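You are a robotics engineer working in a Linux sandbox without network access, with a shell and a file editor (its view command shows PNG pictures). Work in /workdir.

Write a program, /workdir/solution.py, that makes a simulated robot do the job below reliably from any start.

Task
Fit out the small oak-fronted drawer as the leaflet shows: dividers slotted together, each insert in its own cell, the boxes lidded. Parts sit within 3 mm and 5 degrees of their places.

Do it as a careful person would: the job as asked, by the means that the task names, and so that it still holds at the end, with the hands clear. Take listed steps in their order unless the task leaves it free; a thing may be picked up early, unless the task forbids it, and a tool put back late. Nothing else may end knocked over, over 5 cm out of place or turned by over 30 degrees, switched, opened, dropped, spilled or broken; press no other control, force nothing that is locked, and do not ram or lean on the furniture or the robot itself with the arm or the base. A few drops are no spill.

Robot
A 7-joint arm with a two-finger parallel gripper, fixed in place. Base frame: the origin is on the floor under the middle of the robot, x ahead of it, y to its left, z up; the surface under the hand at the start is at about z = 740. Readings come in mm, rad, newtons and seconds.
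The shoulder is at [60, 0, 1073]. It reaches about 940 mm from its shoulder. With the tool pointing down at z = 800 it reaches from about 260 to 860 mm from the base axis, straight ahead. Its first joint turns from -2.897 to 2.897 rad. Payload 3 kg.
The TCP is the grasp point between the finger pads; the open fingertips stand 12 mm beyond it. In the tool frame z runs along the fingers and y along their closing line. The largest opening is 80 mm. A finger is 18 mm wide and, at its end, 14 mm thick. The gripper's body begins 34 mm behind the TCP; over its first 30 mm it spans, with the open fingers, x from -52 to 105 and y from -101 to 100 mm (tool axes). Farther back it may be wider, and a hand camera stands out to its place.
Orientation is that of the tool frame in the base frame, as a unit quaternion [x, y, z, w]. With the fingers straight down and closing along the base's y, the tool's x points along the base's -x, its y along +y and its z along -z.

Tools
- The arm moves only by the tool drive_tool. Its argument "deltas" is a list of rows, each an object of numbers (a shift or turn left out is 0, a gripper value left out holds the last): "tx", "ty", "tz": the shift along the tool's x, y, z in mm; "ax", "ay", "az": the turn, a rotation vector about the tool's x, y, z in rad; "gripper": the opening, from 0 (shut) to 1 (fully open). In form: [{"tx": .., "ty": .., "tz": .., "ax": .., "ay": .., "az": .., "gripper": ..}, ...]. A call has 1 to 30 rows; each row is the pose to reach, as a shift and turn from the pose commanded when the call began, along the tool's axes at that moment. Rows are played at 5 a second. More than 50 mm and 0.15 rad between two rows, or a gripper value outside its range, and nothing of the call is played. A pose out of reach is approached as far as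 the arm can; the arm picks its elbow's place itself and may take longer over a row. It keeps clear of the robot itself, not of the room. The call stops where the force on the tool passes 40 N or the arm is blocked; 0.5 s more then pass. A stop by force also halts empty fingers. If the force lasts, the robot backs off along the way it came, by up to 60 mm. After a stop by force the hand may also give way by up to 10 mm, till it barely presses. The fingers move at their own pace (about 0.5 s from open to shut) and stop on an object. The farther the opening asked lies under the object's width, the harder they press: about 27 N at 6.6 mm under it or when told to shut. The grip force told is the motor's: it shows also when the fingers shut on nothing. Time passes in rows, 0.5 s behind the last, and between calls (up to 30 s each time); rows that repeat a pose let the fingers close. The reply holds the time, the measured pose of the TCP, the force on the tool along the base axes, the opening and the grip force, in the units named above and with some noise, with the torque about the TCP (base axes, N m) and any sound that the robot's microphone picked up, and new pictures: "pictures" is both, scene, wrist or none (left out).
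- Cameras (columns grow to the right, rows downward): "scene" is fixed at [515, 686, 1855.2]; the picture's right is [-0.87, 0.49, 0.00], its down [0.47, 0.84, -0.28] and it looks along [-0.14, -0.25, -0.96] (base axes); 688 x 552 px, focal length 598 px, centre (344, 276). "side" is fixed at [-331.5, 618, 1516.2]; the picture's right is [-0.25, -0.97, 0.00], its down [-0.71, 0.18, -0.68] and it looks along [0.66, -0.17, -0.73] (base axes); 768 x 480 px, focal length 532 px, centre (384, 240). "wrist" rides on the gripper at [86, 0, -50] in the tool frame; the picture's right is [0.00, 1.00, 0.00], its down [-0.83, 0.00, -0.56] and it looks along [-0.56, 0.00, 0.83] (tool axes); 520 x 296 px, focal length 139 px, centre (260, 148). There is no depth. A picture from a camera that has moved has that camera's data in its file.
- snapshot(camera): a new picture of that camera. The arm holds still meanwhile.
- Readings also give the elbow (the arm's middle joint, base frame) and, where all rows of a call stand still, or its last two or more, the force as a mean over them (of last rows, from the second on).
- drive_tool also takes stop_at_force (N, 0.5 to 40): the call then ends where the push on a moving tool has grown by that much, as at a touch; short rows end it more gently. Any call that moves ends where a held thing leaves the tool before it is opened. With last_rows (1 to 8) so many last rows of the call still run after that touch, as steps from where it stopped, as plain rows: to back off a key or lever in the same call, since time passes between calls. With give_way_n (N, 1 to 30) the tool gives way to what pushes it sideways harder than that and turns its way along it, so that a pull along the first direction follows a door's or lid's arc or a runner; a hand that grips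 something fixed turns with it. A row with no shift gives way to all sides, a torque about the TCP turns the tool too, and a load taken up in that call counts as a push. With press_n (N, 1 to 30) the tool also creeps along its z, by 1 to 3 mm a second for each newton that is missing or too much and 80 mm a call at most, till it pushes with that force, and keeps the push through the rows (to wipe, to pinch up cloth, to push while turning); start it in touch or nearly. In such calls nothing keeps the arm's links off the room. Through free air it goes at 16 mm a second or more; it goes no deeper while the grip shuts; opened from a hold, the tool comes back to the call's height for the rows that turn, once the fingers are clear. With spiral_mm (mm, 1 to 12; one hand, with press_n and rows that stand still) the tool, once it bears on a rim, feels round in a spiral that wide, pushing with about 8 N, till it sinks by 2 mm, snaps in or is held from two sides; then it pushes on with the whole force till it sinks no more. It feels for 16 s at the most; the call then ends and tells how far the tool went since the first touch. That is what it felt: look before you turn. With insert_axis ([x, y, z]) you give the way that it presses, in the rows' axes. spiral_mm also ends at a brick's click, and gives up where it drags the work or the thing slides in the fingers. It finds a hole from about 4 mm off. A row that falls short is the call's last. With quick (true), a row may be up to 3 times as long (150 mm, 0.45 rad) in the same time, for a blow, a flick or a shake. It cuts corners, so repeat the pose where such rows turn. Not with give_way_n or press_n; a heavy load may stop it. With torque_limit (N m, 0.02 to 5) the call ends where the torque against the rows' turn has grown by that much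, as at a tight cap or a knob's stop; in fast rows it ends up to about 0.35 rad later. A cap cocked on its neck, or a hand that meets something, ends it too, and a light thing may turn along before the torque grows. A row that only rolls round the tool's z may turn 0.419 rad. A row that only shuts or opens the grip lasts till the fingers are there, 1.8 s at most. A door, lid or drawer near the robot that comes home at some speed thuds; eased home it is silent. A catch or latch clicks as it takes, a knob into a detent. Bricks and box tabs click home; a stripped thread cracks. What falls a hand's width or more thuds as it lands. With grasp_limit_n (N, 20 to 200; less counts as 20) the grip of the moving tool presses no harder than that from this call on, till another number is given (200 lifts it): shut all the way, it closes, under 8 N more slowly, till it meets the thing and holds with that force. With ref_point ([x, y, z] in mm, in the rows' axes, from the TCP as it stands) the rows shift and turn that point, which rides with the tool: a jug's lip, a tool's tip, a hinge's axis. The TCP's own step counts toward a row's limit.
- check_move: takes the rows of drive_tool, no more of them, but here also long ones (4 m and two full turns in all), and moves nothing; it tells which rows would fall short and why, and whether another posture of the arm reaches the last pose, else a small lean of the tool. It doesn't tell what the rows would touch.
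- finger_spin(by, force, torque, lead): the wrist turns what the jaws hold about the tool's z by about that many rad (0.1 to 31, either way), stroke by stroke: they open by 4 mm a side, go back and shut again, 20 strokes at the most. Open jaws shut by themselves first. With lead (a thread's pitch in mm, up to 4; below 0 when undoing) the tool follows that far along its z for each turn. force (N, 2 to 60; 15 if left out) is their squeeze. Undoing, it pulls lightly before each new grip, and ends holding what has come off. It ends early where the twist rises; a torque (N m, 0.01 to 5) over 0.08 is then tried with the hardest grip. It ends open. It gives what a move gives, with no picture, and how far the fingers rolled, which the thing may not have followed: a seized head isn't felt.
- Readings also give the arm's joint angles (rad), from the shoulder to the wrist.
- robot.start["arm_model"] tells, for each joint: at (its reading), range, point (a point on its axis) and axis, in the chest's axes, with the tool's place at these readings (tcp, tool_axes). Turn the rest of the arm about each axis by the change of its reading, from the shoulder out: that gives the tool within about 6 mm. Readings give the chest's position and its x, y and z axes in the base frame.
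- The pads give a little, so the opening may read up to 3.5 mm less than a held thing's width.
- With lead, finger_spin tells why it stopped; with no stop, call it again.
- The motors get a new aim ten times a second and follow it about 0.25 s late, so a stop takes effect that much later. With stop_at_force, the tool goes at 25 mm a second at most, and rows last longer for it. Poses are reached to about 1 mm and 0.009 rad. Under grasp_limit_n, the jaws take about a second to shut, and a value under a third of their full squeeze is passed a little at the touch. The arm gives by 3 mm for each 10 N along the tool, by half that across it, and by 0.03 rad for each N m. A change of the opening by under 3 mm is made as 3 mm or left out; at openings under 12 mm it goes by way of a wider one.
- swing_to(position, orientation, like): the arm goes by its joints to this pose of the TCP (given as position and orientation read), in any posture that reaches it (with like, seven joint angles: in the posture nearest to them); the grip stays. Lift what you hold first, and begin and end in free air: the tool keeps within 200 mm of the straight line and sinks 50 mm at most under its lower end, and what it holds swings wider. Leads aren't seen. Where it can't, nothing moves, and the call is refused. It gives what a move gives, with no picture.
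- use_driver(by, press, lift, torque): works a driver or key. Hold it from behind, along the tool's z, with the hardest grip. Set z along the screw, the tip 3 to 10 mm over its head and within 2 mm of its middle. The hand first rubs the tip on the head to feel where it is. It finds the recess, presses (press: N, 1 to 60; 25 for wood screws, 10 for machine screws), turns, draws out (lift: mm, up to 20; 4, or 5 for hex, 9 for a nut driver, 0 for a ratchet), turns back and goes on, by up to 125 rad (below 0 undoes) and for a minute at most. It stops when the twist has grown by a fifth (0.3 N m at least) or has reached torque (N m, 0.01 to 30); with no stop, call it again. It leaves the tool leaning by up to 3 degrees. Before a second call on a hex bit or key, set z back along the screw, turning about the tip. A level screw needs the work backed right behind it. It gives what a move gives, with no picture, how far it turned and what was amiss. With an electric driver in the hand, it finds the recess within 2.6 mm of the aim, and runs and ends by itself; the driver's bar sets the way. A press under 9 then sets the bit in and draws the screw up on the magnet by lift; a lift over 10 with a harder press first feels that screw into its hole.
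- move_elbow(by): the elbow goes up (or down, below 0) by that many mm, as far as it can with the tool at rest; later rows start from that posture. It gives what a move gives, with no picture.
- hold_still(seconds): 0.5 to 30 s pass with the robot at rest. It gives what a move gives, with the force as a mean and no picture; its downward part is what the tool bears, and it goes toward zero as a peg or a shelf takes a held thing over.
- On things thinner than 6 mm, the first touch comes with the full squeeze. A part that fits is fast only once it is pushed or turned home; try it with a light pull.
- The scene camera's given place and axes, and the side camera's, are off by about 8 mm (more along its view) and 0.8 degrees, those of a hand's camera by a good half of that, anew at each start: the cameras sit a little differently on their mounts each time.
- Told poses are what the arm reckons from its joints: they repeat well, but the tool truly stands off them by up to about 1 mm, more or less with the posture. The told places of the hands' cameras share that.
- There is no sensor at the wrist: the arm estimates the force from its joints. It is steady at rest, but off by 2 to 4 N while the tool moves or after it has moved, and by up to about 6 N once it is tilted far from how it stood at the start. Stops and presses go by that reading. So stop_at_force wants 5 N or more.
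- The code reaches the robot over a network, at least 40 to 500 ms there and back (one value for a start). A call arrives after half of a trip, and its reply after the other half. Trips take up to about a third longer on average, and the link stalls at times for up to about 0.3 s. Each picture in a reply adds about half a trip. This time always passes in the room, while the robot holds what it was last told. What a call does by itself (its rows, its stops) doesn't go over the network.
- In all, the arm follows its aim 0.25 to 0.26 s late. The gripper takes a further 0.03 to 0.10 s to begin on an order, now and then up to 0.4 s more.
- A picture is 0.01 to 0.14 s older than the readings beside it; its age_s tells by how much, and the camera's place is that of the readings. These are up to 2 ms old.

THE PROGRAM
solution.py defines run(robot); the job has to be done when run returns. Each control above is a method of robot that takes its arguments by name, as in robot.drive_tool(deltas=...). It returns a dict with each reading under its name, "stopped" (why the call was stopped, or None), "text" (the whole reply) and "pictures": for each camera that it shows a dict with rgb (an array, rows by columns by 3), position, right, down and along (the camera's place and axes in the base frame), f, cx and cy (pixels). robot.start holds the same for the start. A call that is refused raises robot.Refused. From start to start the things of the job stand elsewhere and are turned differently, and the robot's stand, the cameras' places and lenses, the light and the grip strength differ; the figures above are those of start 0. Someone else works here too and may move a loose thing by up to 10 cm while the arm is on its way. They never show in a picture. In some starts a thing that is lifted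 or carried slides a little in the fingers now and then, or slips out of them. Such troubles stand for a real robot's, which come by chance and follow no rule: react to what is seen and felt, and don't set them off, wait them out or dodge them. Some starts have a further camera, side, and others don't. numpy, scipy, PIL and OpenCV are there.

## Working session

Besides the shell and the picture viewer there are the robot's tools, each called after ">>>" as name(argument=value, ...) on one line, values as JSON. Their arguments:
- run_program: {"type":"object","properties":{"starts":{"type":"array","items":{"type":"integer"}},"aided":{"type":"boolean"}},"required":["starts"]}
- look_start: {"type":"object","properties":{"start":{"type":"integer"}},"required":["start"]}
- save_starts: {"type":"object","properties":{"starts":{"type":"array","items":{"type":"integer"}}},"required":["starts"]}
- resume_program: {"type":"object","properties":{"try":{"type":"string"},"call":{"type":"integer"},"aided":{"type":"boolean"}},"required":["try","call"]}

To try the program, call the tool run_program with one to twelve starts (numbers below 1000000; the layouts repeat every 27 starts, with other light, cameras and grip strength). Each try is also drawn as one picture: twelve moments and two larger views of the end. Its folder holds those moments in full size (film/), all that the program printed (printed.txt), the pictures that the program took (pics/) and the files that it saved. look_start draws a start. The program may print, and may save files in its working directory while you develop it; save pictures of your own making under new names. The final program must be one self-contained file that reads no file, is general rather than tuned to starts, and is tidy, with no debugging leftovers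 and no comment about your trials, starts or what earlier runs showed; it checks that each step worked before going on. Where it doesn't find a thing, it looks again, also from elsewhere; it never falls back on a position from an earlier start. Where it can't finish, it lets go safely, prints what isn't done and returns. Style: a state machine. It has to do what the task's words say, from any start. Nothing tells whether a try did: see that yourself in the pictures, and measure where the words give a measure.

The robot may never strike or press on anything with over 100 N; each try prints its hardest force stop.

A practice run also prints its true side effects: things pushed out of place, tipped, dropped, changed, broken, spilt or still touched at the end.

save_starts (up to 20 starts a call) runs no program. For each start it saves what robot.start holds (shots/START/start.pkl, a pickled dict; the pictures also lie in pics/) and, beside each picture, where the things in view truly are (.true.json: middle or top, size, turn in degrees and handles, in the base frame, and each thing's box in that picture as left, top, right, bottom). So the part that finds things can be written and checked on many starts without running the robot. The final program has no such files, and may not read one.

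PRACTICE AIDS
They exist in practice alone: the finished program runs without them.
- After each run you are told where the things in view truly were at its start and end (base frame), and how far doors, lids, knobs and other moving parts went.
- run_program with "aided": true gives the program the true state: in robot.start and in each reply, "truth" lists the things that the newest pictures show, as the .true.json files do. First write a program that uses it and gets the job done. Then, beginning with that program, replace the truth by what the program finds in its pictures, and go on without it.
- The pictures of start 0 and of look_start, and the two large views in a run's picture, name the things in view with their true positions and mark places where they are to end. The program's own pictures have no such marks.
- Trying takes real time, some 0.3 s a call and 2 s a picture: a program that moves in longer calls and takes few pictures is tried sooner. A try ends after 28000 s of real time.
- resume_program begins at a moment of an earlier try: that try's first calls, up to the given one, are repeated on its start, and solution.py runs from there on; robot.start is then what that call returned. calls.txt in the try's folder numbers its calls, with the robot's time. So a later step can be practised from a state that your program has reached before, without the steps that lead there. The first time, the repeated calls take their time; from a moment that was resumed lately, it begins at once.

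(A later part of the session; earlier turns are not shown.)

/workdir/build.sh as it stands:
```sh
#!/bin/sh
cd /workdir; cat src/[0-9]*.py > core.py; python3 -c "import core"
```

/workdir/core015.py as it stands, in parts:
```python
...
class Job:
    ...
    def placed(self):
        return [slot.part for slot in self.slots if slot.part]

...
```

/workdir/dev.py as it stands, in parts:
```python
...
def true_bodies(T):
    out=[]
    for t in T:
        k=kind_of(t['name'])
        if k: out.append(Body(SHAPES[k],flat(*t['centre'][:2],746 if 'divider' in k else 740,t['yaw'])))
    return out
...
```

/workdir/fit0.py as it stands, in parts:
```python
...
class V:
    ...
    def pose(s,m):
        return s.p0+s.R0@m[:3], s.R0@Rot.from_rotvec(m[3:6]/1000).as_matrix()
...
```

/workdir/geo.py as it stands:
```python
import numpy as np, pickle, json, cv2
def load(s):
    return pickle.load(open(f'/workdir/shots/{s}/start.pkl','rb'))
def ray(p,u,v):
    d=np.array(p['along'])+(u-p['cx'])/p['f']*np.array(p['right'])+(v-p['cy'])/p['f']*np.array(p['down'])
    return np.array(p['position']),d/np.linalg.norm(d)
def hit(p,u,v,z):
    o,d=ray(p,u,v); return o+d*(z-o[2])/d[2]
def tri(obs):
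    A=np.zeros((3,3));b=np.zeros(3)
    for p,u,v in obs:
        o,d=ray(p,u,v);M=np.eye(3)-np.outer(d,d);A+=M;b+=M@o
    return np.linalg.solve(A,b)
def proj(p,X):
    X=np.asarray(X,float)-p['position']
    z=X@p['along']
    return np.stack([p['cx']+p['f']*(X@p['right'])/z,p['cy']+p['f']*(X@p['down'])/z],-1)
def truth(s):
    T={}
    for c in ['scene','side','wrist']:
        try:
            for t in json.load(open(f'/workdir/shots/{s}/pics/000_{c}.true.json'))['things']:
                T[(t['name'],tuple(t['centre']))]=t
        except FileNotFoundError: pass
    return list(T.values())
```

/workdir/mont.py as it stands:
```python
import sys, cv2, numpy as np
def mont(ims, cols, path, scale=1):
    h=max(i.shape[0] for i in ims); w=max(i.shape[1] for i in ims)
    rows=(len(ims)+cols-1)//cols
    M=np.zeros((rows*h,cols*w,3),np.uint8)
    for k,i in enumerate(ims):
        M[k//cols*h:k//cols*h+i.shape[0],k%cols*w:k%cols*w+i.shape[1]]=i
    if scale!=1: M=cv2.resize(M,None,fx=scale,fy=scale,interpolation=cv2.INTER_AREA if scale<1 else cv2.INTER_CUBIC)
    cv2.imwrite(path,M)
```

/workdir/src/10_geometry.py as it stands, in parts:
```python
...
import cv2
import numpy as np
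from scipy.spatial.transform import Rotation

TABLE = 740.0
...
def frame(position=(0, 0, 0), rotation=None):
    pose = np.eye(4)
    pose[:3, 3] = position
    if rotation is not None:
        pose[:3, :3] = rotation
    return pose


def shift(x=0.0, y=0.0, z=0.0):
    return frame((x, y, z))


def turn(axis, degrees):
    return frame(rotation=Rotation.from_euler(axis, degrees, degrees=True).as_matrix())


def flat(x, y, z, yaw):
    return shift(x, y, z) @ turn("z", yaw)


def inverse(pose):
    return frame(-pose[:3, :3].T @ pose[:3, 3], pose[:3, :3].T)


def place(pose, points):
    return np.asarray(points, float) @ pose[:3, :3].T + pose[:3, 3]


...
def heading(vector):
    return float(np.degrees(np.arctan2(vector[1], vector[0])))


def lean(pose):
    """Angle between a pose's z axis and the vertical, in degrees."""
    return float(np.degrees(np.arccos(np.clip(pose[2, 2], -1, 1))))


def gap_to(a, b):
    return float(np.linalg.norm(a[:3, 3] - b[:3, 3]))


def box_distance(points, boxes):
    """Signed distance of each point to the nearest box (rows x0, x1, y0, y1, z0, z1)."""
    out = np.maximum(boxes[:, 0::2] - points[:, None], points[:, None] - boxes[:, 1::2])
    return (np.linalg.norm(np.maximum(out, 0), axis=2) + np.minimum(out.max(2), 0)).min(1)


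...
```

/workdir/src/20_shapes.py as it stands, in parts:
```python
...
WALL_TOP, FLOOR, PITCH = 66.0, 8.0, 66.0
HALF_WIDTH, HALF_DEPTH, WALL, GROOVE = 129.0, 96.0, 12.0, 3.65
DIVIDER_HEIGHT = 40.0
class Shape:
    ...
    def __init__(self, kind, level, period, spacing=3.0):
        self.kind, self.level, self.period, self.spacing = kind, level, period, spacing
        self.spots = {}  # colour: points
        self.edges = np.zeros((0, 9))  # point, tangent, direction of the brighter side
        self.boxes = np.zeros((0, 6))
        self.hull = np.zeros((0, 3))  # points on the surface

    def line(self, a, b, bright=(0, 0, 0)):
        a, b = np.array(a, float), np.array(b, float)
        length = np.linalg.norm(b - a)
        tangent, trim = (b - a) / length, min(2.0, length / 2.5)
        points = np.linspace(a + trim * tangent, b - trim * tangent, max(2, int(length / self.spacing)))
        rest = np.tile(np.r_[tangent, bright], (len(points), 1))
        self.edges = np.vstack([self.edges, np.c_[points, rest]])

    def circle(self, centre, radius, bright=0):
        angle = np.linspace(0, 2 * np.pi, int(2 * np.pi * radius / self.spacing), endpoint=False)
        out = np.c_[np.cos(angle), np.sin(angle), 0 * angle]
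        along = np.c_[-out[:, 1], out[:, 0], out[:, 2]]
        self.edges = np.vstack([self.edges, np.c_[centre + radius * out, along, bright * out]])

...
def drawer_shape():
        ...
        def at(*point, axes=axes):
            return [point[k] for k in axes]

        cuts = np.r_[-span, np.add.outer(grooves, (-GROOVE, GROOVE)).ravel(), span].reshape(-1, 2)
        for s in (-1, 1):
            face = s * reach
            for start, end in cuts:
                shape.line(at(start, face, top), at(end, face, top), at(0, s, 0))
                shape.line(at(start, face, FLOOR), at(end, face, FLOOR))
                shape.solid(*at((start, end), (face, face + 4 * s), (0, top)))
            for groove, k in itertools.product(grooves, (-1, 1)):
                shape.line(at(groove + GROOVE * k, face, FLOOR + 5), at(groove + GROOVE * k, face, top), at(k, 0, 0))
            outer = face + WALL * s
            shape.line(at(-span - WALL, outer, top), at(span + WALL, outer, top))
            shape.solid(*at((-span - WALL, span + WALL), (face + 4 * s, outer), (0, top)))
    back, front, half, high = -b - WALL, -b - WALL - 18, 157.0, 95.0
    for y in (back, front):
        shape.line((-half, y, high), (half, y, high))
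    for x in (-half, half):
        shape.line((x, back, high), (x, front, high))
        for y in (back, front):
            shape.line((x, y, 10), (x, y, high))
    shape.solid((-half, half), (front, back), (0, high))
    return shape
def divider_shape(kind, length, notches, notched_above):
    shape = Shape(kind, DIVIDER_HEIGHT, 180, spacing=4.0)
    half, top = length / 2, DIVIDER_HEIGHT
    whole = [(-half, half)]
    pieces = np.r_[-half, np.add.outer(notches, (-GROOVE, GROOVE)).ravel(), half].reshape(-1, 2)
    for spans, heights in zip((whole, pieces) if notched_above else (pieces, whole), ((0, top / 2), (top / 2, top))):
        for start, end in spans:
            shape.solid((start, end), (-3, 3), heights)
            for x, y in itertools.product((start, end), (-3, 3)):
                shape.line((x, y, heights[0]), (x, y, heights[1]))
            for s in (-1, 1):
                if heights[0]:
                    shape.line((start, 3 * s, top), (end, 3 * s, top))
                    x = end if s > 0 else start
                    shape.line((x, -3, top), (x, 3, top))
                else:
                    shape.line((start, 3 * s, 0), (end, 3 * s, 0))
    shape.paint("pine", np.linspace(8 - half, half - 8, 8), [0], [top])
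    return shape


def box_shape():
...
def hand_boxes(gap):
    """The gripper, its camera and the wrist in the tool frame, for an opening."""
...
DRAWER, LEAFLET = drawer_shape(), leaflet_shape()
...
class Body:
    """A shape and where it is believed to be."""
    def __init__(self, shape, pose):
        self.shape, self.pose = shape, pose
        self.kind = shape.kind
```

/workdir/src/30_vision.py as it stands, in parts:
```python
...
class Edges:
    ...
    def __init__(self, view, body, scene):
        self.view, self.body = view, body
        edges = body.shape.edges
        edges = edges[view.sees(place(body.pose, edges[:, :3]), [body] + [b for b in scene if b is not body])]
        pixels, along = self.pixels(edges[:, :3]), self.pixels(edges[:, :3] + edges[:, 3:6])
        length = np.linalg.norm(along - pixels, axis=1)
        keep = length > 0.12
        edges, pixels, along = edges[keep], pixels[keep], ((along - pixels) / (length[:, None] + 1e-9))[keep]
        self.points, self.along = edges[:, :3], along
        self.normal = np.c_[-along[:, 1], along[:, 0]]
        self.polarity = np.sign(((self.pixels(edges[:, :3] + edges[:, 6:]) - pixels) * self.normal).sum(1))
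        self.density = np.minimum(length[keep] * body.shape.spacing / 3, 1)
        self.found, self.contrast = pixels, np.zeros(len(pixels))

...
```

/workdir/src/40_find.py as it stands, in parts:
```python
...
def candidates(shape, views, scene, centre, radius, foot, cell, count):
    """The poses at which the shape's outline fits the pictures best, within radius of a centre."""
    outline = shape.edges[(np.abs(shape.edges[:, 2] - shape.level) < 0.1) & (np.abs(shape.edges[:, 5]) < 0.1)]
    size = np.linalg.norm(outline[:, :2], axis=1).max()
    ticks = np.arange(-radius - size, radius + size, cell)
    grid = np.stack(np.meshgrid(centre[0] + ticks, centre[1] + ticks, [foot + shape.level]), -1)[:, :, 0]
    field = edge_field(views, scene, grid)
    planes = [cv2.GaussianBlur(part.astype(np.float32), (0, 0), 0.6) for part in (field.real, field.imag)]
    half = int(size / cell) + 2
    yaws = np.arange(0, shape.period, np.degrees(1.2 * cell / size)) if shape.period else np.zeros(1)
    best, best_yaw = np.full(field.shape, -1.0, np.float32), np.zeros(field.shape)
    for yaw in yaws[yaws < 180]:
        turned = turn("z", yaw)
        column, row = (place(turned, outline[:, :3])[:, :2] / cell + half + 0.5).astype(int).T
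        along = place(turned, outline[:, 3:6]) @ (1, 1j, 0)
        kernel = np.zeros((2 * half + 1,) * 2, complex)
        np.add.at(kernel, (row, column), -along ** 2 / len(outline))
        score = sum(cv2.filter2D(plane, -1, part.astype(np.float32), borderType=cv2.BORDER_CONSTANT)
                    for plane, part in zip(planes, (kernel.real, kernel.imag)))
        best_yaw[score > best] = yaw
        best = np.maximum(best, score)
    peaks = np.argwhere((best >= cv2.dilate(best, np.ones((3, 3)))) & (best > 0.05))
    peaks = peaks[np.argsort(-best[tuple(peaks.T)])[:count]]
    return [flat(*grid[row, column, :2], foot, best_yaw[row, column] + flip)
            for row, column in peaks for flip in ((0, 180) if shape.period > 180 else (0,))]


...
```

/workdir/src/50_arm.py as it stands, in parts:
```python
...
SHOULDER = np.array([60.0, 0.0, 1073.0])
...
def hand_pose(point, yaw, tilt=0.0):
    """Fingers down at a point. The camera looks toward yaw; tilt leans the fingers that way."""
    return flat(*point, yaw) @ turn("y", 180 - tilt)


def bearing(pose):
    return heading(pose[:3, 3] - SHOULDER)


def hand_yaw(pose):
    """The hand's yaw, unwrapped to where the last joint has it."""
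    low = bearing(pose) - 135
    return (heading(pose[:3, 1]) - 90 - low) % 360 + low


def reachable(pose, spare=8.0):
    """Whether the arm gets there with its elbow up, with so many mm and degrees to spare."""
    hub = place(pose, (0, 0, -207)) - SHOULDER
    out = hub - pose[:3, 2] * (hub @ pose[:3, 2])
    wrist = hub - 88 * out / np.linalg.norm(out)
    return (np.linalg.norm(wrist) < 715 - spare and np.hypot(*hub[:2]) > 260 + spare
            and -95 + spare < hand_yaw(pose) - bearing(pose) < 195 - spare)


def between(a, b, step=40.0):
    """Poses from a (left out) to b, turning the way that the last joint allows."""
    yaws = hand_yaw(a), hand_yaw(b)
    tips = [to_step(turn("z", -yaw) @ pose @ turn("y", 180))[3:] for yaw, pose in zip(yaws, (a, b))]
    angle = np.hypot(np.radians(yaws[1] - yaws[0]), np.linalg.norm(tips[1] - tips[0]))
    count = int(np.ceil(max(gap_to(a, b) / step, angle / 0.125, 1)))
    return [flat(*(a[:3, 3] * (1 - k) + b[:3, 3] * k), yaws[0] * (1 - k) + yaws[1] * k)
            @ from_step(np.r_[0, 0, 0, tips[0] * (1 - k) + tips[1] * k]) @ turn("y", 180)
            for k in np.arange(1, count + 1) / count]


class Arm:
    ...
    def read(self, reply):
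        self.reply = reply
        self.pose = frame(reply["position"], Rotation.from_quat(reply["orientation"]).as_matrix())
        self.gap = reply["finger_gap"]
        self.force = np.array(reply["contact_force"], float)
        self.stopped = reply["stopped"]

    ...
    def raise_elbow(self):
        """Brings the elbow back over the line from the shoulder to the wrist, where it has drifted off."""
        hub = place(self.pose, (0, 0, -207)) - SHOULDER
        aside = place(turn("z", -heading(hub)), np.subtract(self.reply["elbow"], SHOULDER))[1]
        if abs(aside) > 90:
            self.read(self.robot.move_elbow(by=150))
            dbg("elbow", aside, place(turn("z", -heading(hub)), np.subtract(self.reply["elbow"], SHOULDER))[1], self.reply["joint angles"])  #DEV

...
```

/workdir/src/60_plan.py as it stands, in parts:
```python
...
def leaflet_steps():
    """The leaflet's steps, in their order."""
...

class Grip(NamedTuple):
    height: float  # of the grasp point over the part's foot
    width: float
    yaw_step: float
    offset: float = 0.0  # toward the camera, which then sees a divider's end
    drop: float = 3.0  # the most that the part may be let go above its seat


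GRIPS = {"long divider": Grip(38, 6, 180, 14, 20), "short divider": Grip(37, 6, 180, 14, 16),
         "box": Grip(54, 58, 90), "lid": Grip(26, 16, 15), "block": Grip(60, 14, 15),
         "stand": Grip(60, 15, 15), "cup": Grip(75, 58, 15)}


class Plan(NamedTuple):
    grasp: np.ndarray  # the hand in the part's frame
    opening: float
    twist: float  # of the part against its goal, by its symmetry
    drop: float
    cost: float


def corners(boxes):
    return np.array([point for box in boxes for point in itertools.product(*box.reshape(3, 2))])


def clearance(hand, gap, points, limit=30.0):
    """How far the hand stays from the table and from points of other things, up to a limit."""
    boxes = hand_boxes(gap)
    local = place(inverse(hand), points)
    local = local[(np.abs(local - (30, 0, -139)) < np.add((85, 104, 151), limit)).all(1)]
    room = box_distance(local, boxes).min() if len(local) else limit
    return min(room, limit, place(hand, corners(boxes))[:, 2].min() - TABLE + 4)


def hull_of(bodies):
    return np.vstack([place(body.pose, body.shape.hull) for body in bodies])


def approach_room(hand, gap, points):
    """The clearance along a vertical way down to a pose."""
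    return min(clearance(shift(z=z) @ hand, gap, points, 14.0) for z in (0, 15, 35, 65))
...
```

```bash
cd /workdir && python3 - <<'E'
def sub(p,*pairs):
    s=open(p).read()
    for a,b in pairs:
        assert s.count(a)==1,(p,a,s.count(a)); s=s.replace(a,b)
    open(p,'w').write(s)
sub('src/10_geometry.py',('''def inverse(pose):
    return frame(-pose[:3, :3].T @ pose[:3, 3], pose[:3, :3].T)


''',''),('''import numpy as np
''','''import numpy as np
from numpy.linalg import inv as inverse
'''),('''def box_distance(''','''def corners(boxes):
    """The corners of boxes (rows x0, x1, y0, y1, z0, z1)."""
    return np.array([point for box in boxes for point in itertools.product(*box.reshape(3, 2))])


def box_distance('''),('nearest box (rows x0, x1, y0, y1, z0, z1).','nearest box.'))
sub('src/20_shapes.py',
('''np.zeros((0, 9))  # point, tangent, direction of the brighter side''','''np.zeros((0, 10))  # point, tangent, direction of the brighter side, length'''),
('''    def line(self, a, b, bright=(0, 0, 0)):''','''    def line(self, a, b, bright=(0, 0, 0), least=2):'''),
('''min(2.0, length / 2.5)
        points = np.linspace(a + trim * tangent, b - trim * tangent, max(2, int(length / self.spacing)))
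        rest = np.tile(np.r_[tangent, bright], (len(points), 1))''','''min(2.0, length / 5)
        points = np.linspace(a + trim * tangent, b - trim * tangent, max(least, int(length / self.spacing)))
        rest = np.tile(np.r_[tangent, bright, length / len(points)], (len(points), 1))'''),
('''np.c_[centre + radius * out, along, bright * out]])''','''np.c_[centre + radius * out, along, bright * out, 0 * angle + self.spacing]])'''),
('''            for groove, k in itertools.product(grooves, (-1, 1)):
                shape.line(at(groove + GROOVE * k, face, FLOOR + 5), at(groove + GROOVE * k, face, top), at(k, 0, 0))
''','''            for groove in grooves:
                shape.line(at(groove - GROOVE, face + 4 * s, top), at(groove + GROOVE, face + 4 * s, top), at(0, s, 0))
                for k in (-1, 1):
                    lip = at(groove + GROOVE * k, face, top)
                    shape.line(at(groove + GROOVE * k, face, FLOOR + 5), lip, at(k, 0, 0))
                    shape.line(at(groove + GROOVE * k, face + 4 * s, top), lip, at(k, 0, 0))
'''),
('HALF_WIDTH, HALF_DEPTH, WALL, GROOVE = 129.0, 96.0, 12.0, 3.65','HALF_WIDTH, HALF_DEPTH, WALL, GROOVE = 129.0, 96.0, 11.7, 3.65'),
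('back, front, half, high = -b - WALL, -b - WALL - 18, 157.0, 95.0','back, front, half, high = -108.0, -126.0, 157.0, 95.0'),
('''                    x = end if s > 0 else start
                    shape.line((x, -3, top), (x, 3, top))
                else:
                    shape.line((start, 3 * s, 0), (end, 3 * s, 0))
''','''                    x = end if s > 0 else start
                    shape.line((x, -3, top), (x, 3, top), least=5)
                else:
                    shape.line((start, 3 * s, 0), (end, 3 * s, 0))
    for s in (-1, 1):
        shape.line((s * (half - 3), -3, top), (s * (half - 3), 3, top), least=5)
        shape.line((s * half, -3, 0), (s * half, 3, 0), least=5)
'''),
('''        self.kind = shape.kind
''','''        self.kind, self.score = shape.kind, 0.0
'''))
sub('src/30_vision.py',('edges[:, :3] + edges[:, 6:])','edges[:, :3] + edges[:, 6:9])'),('length[keep] * body.shape.spacing / 3','length[keep] * edges[:, 9] / 3'))
sub('src/40_find.py',('-along ** 2 / len(outline))','-along ** 2 * outline[:, 9] / outline[:, 9].sum())'))
s=open('src/50_arm.py').read(); a=s.index('def reachable'); b=s.index('def between')
s=s[:a]+'''def wrist_turn(pose):
    """How far the last joint is turned from where the camera looks away from the shoulder, in degrees."""
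    return (heading(place(inverse(pose), SHOULDER)) + 135) % 360 - 135


def reach_margin(pose):
    """How many mm or degrees the arm has to spare at a pose, with its elbow up. Below 0 it falls short."""
    x, y, z = place(inverse(pose), SHOULDER)
    stretch = np.hypot(np.hypot(x, y) - 88, z + 207)
    radius = np.hypot(*(place(pose, (0, 0, -207)) - SHOULDER)[:2])
    return min(715 - stretch, radius - 255, wrist_turn(pose) + 105, 200 - wrist_turn(pose))


'''+s[b:]
s=s.replace('''def bearing(pose):
    return heading(pose[:3, 3] - SHOULDER)


''','').replace("low = bearing(pose) - 135","low = heading(pose[:3, 3] - SHOULDER) - 135").replace("move_elbow(by=150)","move_elbow(by=80)")
open('src/50_arm.py','w').write(s)

s=open('src/60_plan.py').read(); s=s[:s.index('class Grip')]+'''class Grip(NamedTuple):
    height: float  # of the grasp point over the part's foot
    width: float
    yaw_step: float
    offset: float = 0.0  # toward the camera, which then sees a divider's end or notch
    leeway: float = 0.0  # how far off its middle the part may be held to reach it
    drop: float = 3.0  # the most that it may be let go above its seat, to slide the rest of the way


GRIPS = {"long divider": Grip(38, 6, 180, offset=14, drop=21), "short divider": Grip(37, 6, 180, offset=25, drop=9),
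         "box": Grip(54, 58, 90, leeway=16), "lid": Grip(26, 16, 15), "block": Grip(60, 14, 15),
         "stand": Grip(60, 15, 15), "cup": Grip(75, 58, 15, leeway=4)}
TILTS = (0, -10, 10, -20, 20, -30, 30, -38, 38, -46)


class Plan(NamedTuple):
    part: Body
    grasp: np.ndarray  # the hand in the part's frame
    opening: float
    twist: float  # of the part against its goal, by its symmetry
    cost: float
    spot: np.ndarray = None  # a goal on the table, where the part cannot go to its seat at once


def clearance(hand, gap, points, limit=30.0):
    """How far the hand stays from the table and from points of other things, up to a limit."""
    boxes = hand_boxes(gap)
    local = place(inverse(hand), points)
    local = local[(np.abs(local - (30, 0, -139)) < np.add((85, 104, 151), limit)).all(1)]
    room = box_distance(local, boxes).min() if len(local) else limit
    return min(room, limit, place(hand, corners(boxes))[:, 2].min() - TABLE + 4)


def hull_of(bodies):
    return np.vstack([np.zeros((0, 3))] + [place(body.pose, body.shape.hull) for body in bodies])


def approach_room(hand, gap, points):
    """The clearance along a vertical way down to a pose."""
    return min(clearance(shift(z=z) @ hand, gap, points, 14.0) for z in (0, 15, 35, 65))


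def least_drop(hand, grip, points):
    """How far above a pose the hand has to stop to keep clear as it lets go. None if that is too far."""
    return next((drop for drop in np.arange(0, grip.drop + 0.1, 1.5)
                 if approach_room(shift(z=drop) @ hand, grip.width + 8, points) >= 1.5), None)


def strain(hand):
    """A cost that grows toward the limits of the arm, and is infinite beyond them."""
    margin = min(reach_margin(hand), reach_margin(shift(z=100) @ hand))
    return np.inf if margin < 0 else max(20 - margin, 0) / 5 + abs(wrist_turn(hand) - 40) / 100


def grasps(part, barred):
    """Ways to hold a part, as (cost, hand in the part's frame), the cheapest first."""
    grip, options = GRIPS[part.kind], []
    for yaw, tilt in itertools.product(np.arange(0, 360, grip.yaw_step), TILTS):
        height = grip.height + 12 * np.cos(np.radians(tilt)) + 9 * np.sin(np.radians(abs(tilt))) - 12
        for nearer in {0, grip.leeway * np.sign(tilt)}:
            grasp = turn("z", yaw) @ hand_pose((-grip.offset - nearer, 0, height - abs(nearer) / 4), 0, tilt)
            hand = part.pose @ grasp
            tried = sum(gap_to(hand, other) < 6 and np.allclose(hand[:3, :3], other[:3, :3], atol=0.1)
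                        for other in barred)
            options.append((strain(hand) + abs(tilt) / 8 + abs(nearer) / 10 + 5 * tried, grasp))
    return sorted((option for option in options if option[0] < np.inf), key=lambda option: option[0])


def plan_move(part, goal, others, barred=()):
    """The best way to take a part and set it at a goal, clear of the others. None if there is none.

    Barred hand poses have failed before, and are taken only for want of better ones.
    """
    grip, around, with_part = GRIPS[part.kind], hull_of(others), hull_of([part, *others])
    best = None
    for cost, grasp in grasps(part, barred):
        if best and cost >= best.cost:
            break
        room, opening = max((min(approach_room(part.pose @ grasp, grip.width + 2 * side, around),
                                 approach_room(part.pose @ grasp, grip.width + 2 * side, with_part) + 6,
                                 side + 3), grip.width + 2 * side) for side in (11, 6, 4))
        if room < 1.5:
            continue
        cost += (14 - room) / 2.5 + 3 * max(4 - room, 0)
        for twist in np.arange(0, 360, part.shape.period or 30):
            hand = goal @ turn("z", twist) @ grasp
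            total, limit = cost + strain(hand), best.cost if best else np.inf
            drop = least_drop(hand, grip, around) if total < limit else None
            if drop is not None and total + drop / 3 < limit:
                best = Plan(part, grasp, opening, twist, total + drop / 3)
    return best


def free_spots(part, others):
    """Free places in easy reach, the nearest first. They lie between things on the table, and so on it."""
    standing = hull_of([part, *others])
    outline = cv2.convexHull(standing[standing[:, 2] < TABLE + 10, :2].astype(np.float32))
    around, spots = hull_of(others)[:, :2], []
    for step in itertools.product(np.arange(-420, 421, 30.0), repeat=2):
        point = part.pose[:2, 3] + step
        if (np.hypot(*step) > 60 and 400 < np.linalg.norm(point - SHOULDER[:2]) < 780
                and cv2.pointPolygonTest(outline, point.tolist(), False) > 0
                and gap_to(others[0].pose, flat(*point, TABLE, 0)) > 200
                and np.linalg.norm(around - point, axis=1).min() > 56):
            spots.append(flat(*point, TABLE, heading(part.pose[:3, 0])))
    return sorted(spots, key=lambda spot: gap_to(spot, part.pose))


def plan_aside(part, wanted, goal, scene, barred):
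    """A way to set a part down elsewhere, after which the wanted part can go to its goal. None if there is none."""
    others = [body for body in scene if body is not part]
    for spot in free_spots(part, others)[:25]:
        plan = plan_move(part, spot, others, barred)
        moved = Body(part.shape, spot)
        after = (moved, goal, others) if part is wanted else (
            wanted, goal, [body for body in [*others, moved] if body is not wanted])
        if plan and plan_move(*after):
            return plan._replace(spot=spot)
    return None


def plan_step(kind, goal, loose, scene, barred):
    """The next move toward a goal: straight there, or else a part or its neighbour to a better place."""
    parts = [body for body in loose if body.kind == kind]
    plans = [plan_move(part, goal, [body for body in scene if body is not part], barred) for part in parts]
    if any(plans):
        return min(filter(None, plans), key=lambda plan: plan.cost + gap_to(plan.part.pose, goal) / 500)
    pairs = [(body, part) for part in parts for body in loose
             if "divider" not in body.kind and gap_to(body.pose, part.pose) < 200]
    pairs.sort(key=lambda pair: gap_to(pair[0].pose, pair[1].pose))
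    return next(filter(None, (plan_aside(*pair, goal, scene, barred) for pair in pairs)), None)


def look_poses(point, distance, yaws, tilts):
    """Hand poses in reach from which the wrist camera looks at a point."""
    for tilt, yaw in itertools.product(tilts, yaws):
        hand = hand_pose(point, heading(point - SHOULDER) + yaw, tilt) @ shift(-86, 0, 50)
        hand = hand @ shift(0.56 * distance, 0, -0.83 * distance)
        if reach_margin(hand) > 10:
            yield hand

'''
open('src/60_plan.py','w').write(s)
E
./build.sh; cat > t9.py <<'E'
from dev import *
import geo,time,sys
for s in map(int,sys.argv[1:]):
    B=true_bodies(geo.truth(s)); Dp,Lp=pickle.load(open(f'shots/{s}/fixed.pkl','rb')); D=Body(DRAWER,Dp); Lf=Body(LEAFLET,Lp)
    t0=time.time(); slots=leaflet_steps(); loose=list(B); placed=[]; out=[]
    for sl in slots:
        goal=D.pose@sl.pose
        for k in range(3):
            sc=[D,Lf]+placed+loose; plan=plan_step(sl.kind,goal,loose,sc,[])
            if not plan: p=[b for b in loose if b.kind==sl.kind][0]; out.append(f"{sl.kind[:2]}NONE{place(inverse(D.pose),p.pose[:3,3])[:2].round()}r{np.hypot(*(p.pose[:2,3]-SHOULDER[:2])):.0f}"); break
            p=plan.part; h=p.pose@plan.grasp; t=180-lean(plan.grasp)
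            dr=least_drop((goal if plan.spot is None else plan.spot)@turn('z',plan.twist)@plan.grasp,GRIPS[p.kind],hull_of([b for b in sc if b is not p]))
            if plan.cost>5 and not(p.kind=='long divider' and dr>10) or t>1 or (dr and p.kind!='long divider'): out.append(f"{p.kind[:2]}{plan.cost:.0f}"+(f"t{t:.0f}m{reach_margin(h):.0f}w{wrist_turn(h):.0f}" if t>1 else '')+(f"d{dr:.0f}" if dr else '')+('' if plan.spot is None else f'ASIDE{gap_to(plan.spot,p.pose):.0f}'))
            if plan.spot is None: break
            p.pose=plan.spot
        loose.remove(p); p.pose=goal; placed.append(p)
    print(s,' '.join(out),round(time.time()-t0),flush=True)
E
export OMP_NUM_THREADS=1 OPENBLAS_NUM_THREADS=1; (python3 t9.py $(seq 0 13) > r1.txt 2>&1 & python3 t9.py $(seq 14 26) > r2.txt 2>&1; wait); cat r1.txt r2.txt
```

```text
0 shNONE[-389.   -9.]r770 shNONE[-305.   -9.]r715 shNONE[-263.   -9.]r690 boNONE[304. 300.]r882 22
1 shNONE[-389.   -9.]r701 shNONE[-305.   -9.]r640 shNONE[-263.   -9.]r611 19
2 shNONE[-389.   -8.]r629 shNONE[-305.   -9.]r574 shNONE[-262.   -9.]r550 22
3 shNONE[-389.   -9.]r705 shNONE[-305.   -9.]r657 shNONE[-263.   -9.]r635 bo6t10m29w6 boNONE[228. 264.]r851 cu1t10m40w28 26
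4 shNONE[-389.   -9.]r699 shNONE[-305.   -9.]r645 shNONE[-263.   -9.]r619 cu2t10m21w7 20
5 shNONE[-389.   -9.]r772 shNONE[-306.   -9.]r711 shNONE[-263.   -9.]r682 bo2t10m28w44 li5t10m51w-13 li5t10m63w-42 32
6 shNONE[-389.   -9.]r772 shNONE[-306.   -9.]r711 shNONE[-263.   -9.]r682 bo4t10m12w121 17
7 shNONE[-389.   -9.]r775 shNONE[-305.   -8.]r726 shNONE[-263.   -9.]r704 bo2t10m45w10 li4t10m148w43 bl3t20m21w41 cu5t38m24w11 21
8 shNONE[-389.   -9.]r649 shNONE[-305.   -9.]r610 shNONE[-263.   -9.]r594 li4t10m104w96 cu9t38m4w22 26
9 shNONE[-389.   -9.]r772 shNONE[-306.   -9.]r711 shNONE[-263.   -9.]r682 li4t10m70w-35 bl5t30m25w41 28
10 shNONE[-389.   -9.]r612 shNONE[-305.   -9.]r578 shNONE[-263.   -9.]r564 bo10t46m1w102 cu9t38m1w6 23
11 shNONE[-389.   -8.]r629 shNONE[-305.   -9.]r574 shNONE[-262.   -9.]r550 19
12 shNONE[-389.   -9.]r770 shNONE[-305.   -9.]r715 shNONE[-263.   -9.]r690 li4t10m151w49 st4t20m28w27d2 cu1t10m28w32 19
13 shNONE[-389.   -9.]r676 shNONE[-305.   -9.]r632 shNONE[-263.   -9.]r614 st4t20m21w-21d2 cu11t46m4w158 22
14 shNONE[-389.   -9.]r772 shNONE[-306.   -9.]r711 shNONE[-263.   -9.]r682 bo2t10m18w5 16
15 shNONE[-389.   -9.]r692 shNONE[-305.   -8.]r657 shNONE[-263.   -9.]r641 li4t10m25w60 st2t10m26w29 cu8t46m19w172 cu9t38m4w0 18
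16 shNONE[-389.   -9.]r649 shNONE[-305.   -9.]r610 shNONE[-263.   -9.]r594 bo5t38m18w40ASIDE95 cu4t30m26w32d2 cu6t38m20w12 26
17 shNONE[-389.   -9.]r772 shNONE[-305.   -9.]r711 shNONE[-263.   -9.]r682 li5t10m68w-37 29
18 shNONE[-389.  -10.]r699 shNONE[-305.   -9.]r645 shNONE[-262.   -9.]r619 bo2t10m23w74 22
19 shNONE[-389.   -9.]r770 shNONE[-305.   -9.]r715 shNONE[-263.   -9.]r690 bo4t20m70w-25 cu1t10m39w39 cu5t38m20w53 19
20 shNONE[-389.   -9.]r705 shNONE[-305.   -9.]r657 shNONE[-263.   -9.]r635 cu6t38m25w25 19
21 shNONE[-389.   -9.]r649 shNONE[-305.  -10.]r610 shNONE[-263.   -9.]r595 bo3t10m31w169 li3t10m142w38 bl8t46m20w120 cu3t20m21w33 26
22 shNONE[-389.   -9.]r770 shNONE[-305.   -9.]r715 shNONE[-263.   -9.]r690 cu1t10m21w35 16
23 shNONE[-389.   -9.]r770 shNONE[-305.   -9.]r715 shNONE[-263.   -9.]r690 bo7t38m12w40ASIDE108 li5t20m83w-16 32
24 shNONE[-389.   -9.]r770 shNONE[-305.   -9.]r715 shNONE[-263.   -9.]r690 bo3t20m25w37 24
25 shNONE[-389.   -9.]r775 shNONE[-305.   -8.]r726 shNONE[-263.   -9.]r704 bo6t20m10w114 li5t20m90w-15 cu1t10m35w39 cu4t20m19w7 30
26 shNONE[-389.   -9.]r676 shNONE[-305.   -9.]r632 shNONE[-263.   -9.]r614 bo7t30m13w187 cu7t38m15w12 23
```

```bash
cd /workdir && sed -i 's/Grip(37, 6, 180, offset=25, drop=9)/Grip(37, 6, 180, offset=50, drop=9)/' src/60_plan.py && ./build.sh && cat > an12.py <<'E'
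from dev import *
import geo
for s in (0,3,24,23):
    B=true_bodies(geo.truth(s)); Dp,Lp=pickle.load(open(f'shots/{s}/fixed.pkl','rb')); D=Body(DRAWER,Dp); Lf=Body(LEAFLET,Lp)
    p=max((b for b in B if b.kind=='box'),key=lambda b:np.hypot(*(b.pose[:2,3]-SHOULDER[:2])))
    print(s,'box in leaflet frame',place(inverse(Lp),p.pose[:3,3]),'yaw',round(heading((inverse(Lp)@p.pose)[:3,0])%90),'robot dir',round(heading(place(inverse(Lp),SHOULDER)-place(inverse(Lp),p.pose[:3,3]))))
    for c,g in grasps(p,[])[:9]:
        h=p.pose@g; print('   cost %.1f tilt %.0f w %.0f m %.0f'%(c,180-lean(g),wrist_turn(h),reach_margin(h)),'leaf',[round(clearance(shift(z=z)@h,70,hull_of([Lf]),40)) for z in (0,15,35,65)],'others %.0f self %.0f'%(approach_room(h,70,hull_of([b for b in B if b is not p])),approach_room(h,70,hull_of([p]))))
E
python3 an12.py; python3 - <<'E'
from mont import *
mont([cv2.imread(f'/workdir/shots/{s}/pics/000_side.png') for s in (0,3)],2,'/workdir/v/a.png')
E
```

```text
0 box in leaflet frame [284.16  69.17   0.  ] yaw 61 robot dir -113
   cost 6.8 tilt 38 w -9 m 24 leaf [-18, -14, -7, -4] others 14 self 6
   cost 7.1 tilt 30 w -8 m 13 leaf [-20, -15, -10, -5] others 14 self 6
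   cost 7.3 tilt 38 w -9 m 10 leaf [-25, -18, -13, -7] others 14 self 6
   cost 7.7 tilt 38 w 171 m 24 leaf [-18, -14, -7, -4] others 14 self 6
   cost 8.0 tilt 30 w 172 m 13 leaf [-20, -15, -10, -5] others 14 self 6
   cost 8.0 tilt 46 w 168 m 15 leaf [-21, -18, -12, -8] others 14 self 6
   cost 8.1 tilt 38 w 171 m 10 leaf [-25, -18, -13, -7] others 14 self 6
   cost 8.6 tilt 46 w 168 m 29 leaf [-15, -10, -7, -2] others 14 self 6
3 box in leaflet frame [286.52 118.87   0.  ] yaw 63 robot dir -96
   cost 4.4 tilt 30 w -28 m 25 leaf [-1, -9, -16, -26] others 14 self 6
   cost 4.9 tilt 30 w 152 m 25 leaf [-25, -23, -16, -26] others 14 self 6
   cost 4.9 tilt 20 w -25 m 19 leaf [-7, -9, -17, -26] others 14 self 6
   cost 5.4 tilt 20 w 155 m 19 leaf [-30, -25, -20, -26] others 14 self 6
   cost 5.5 tilt 38 w -33 m 36 leaf [-7, -12, -19, -25] others 14 self 6
   cost 5.8 tilt 38 w 147 m 36 leaf [-20, -16, -19, -25] others 14 self 6
   cost 6.0 tilt 30 w -29 m 39 leaf [-11, -18, -24, -25] others 14 self 6
   cost 6.1 tilt 20 w -24 m 5 leaf [-1, 0, -8, -19] others 14 self 6
   cost 6.5 tilt 30 w 151 m 39 leaf [-20, -18, -24, -25] others 14 self 6
24 box in leaflet frame [285.27 -13.32   0.  ] yaw 18 robot dir -104
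   cost 2.5 tilt 20 w 37 m 25 leaf [40, 40, 40, 40] others -17 self 6
   cost 3.8 tilt 30 w 42 m 43 leaf [40, 40, 40, 40] others -18 self 6
   cost 4.1 tilt 10 w 34 m 14 leaf [40, 40, 40, 40] others -5 self 6
   cost 4.1 tilt 20 w 38 m 37 leaf [40, 40, 40, 40] others -18 self 6
   cost 4.8 tilt 38 w 48 m 53 leaf [29, 40, 40, 40] others -20 self 6
   cost 5.1 tilt 10 w 34 m 1 leaf [40, 40, 40, 40] others -2 self 6
   cost 5.4 tilt 30 w 43 m 55 leaf [40, 40, 40, 40] others -19 self 6
   cost 5.4 tilt 38 w 104 m 21 leaf [-12, -9, -1, 11] others -4 self 6
   cost 5.5 tilt 30 w 108 m 15 leaf [-9, -6, -1, 13] others -4 self 6
23 box in leaflet frame [307.58  36.95   0.  ] yaw 6 robot dir -110
   cost 6.3 tilt 38 w 40 m 12 leaf [28, 36, 40, 40] others 13 self 6
   cost 6.4 tilt 38 w 41 m 25 leaf [25, 40, 40, 40] others 2 self 6
   cost 6.6 tilt 30 w 36 m 14 leaf [35, 40, 40, 40] others 8 self 6
   cost 7.6 tilt 30 w 35 m 1 leaf [24, 31, 40, 40] others 14 self 6
```

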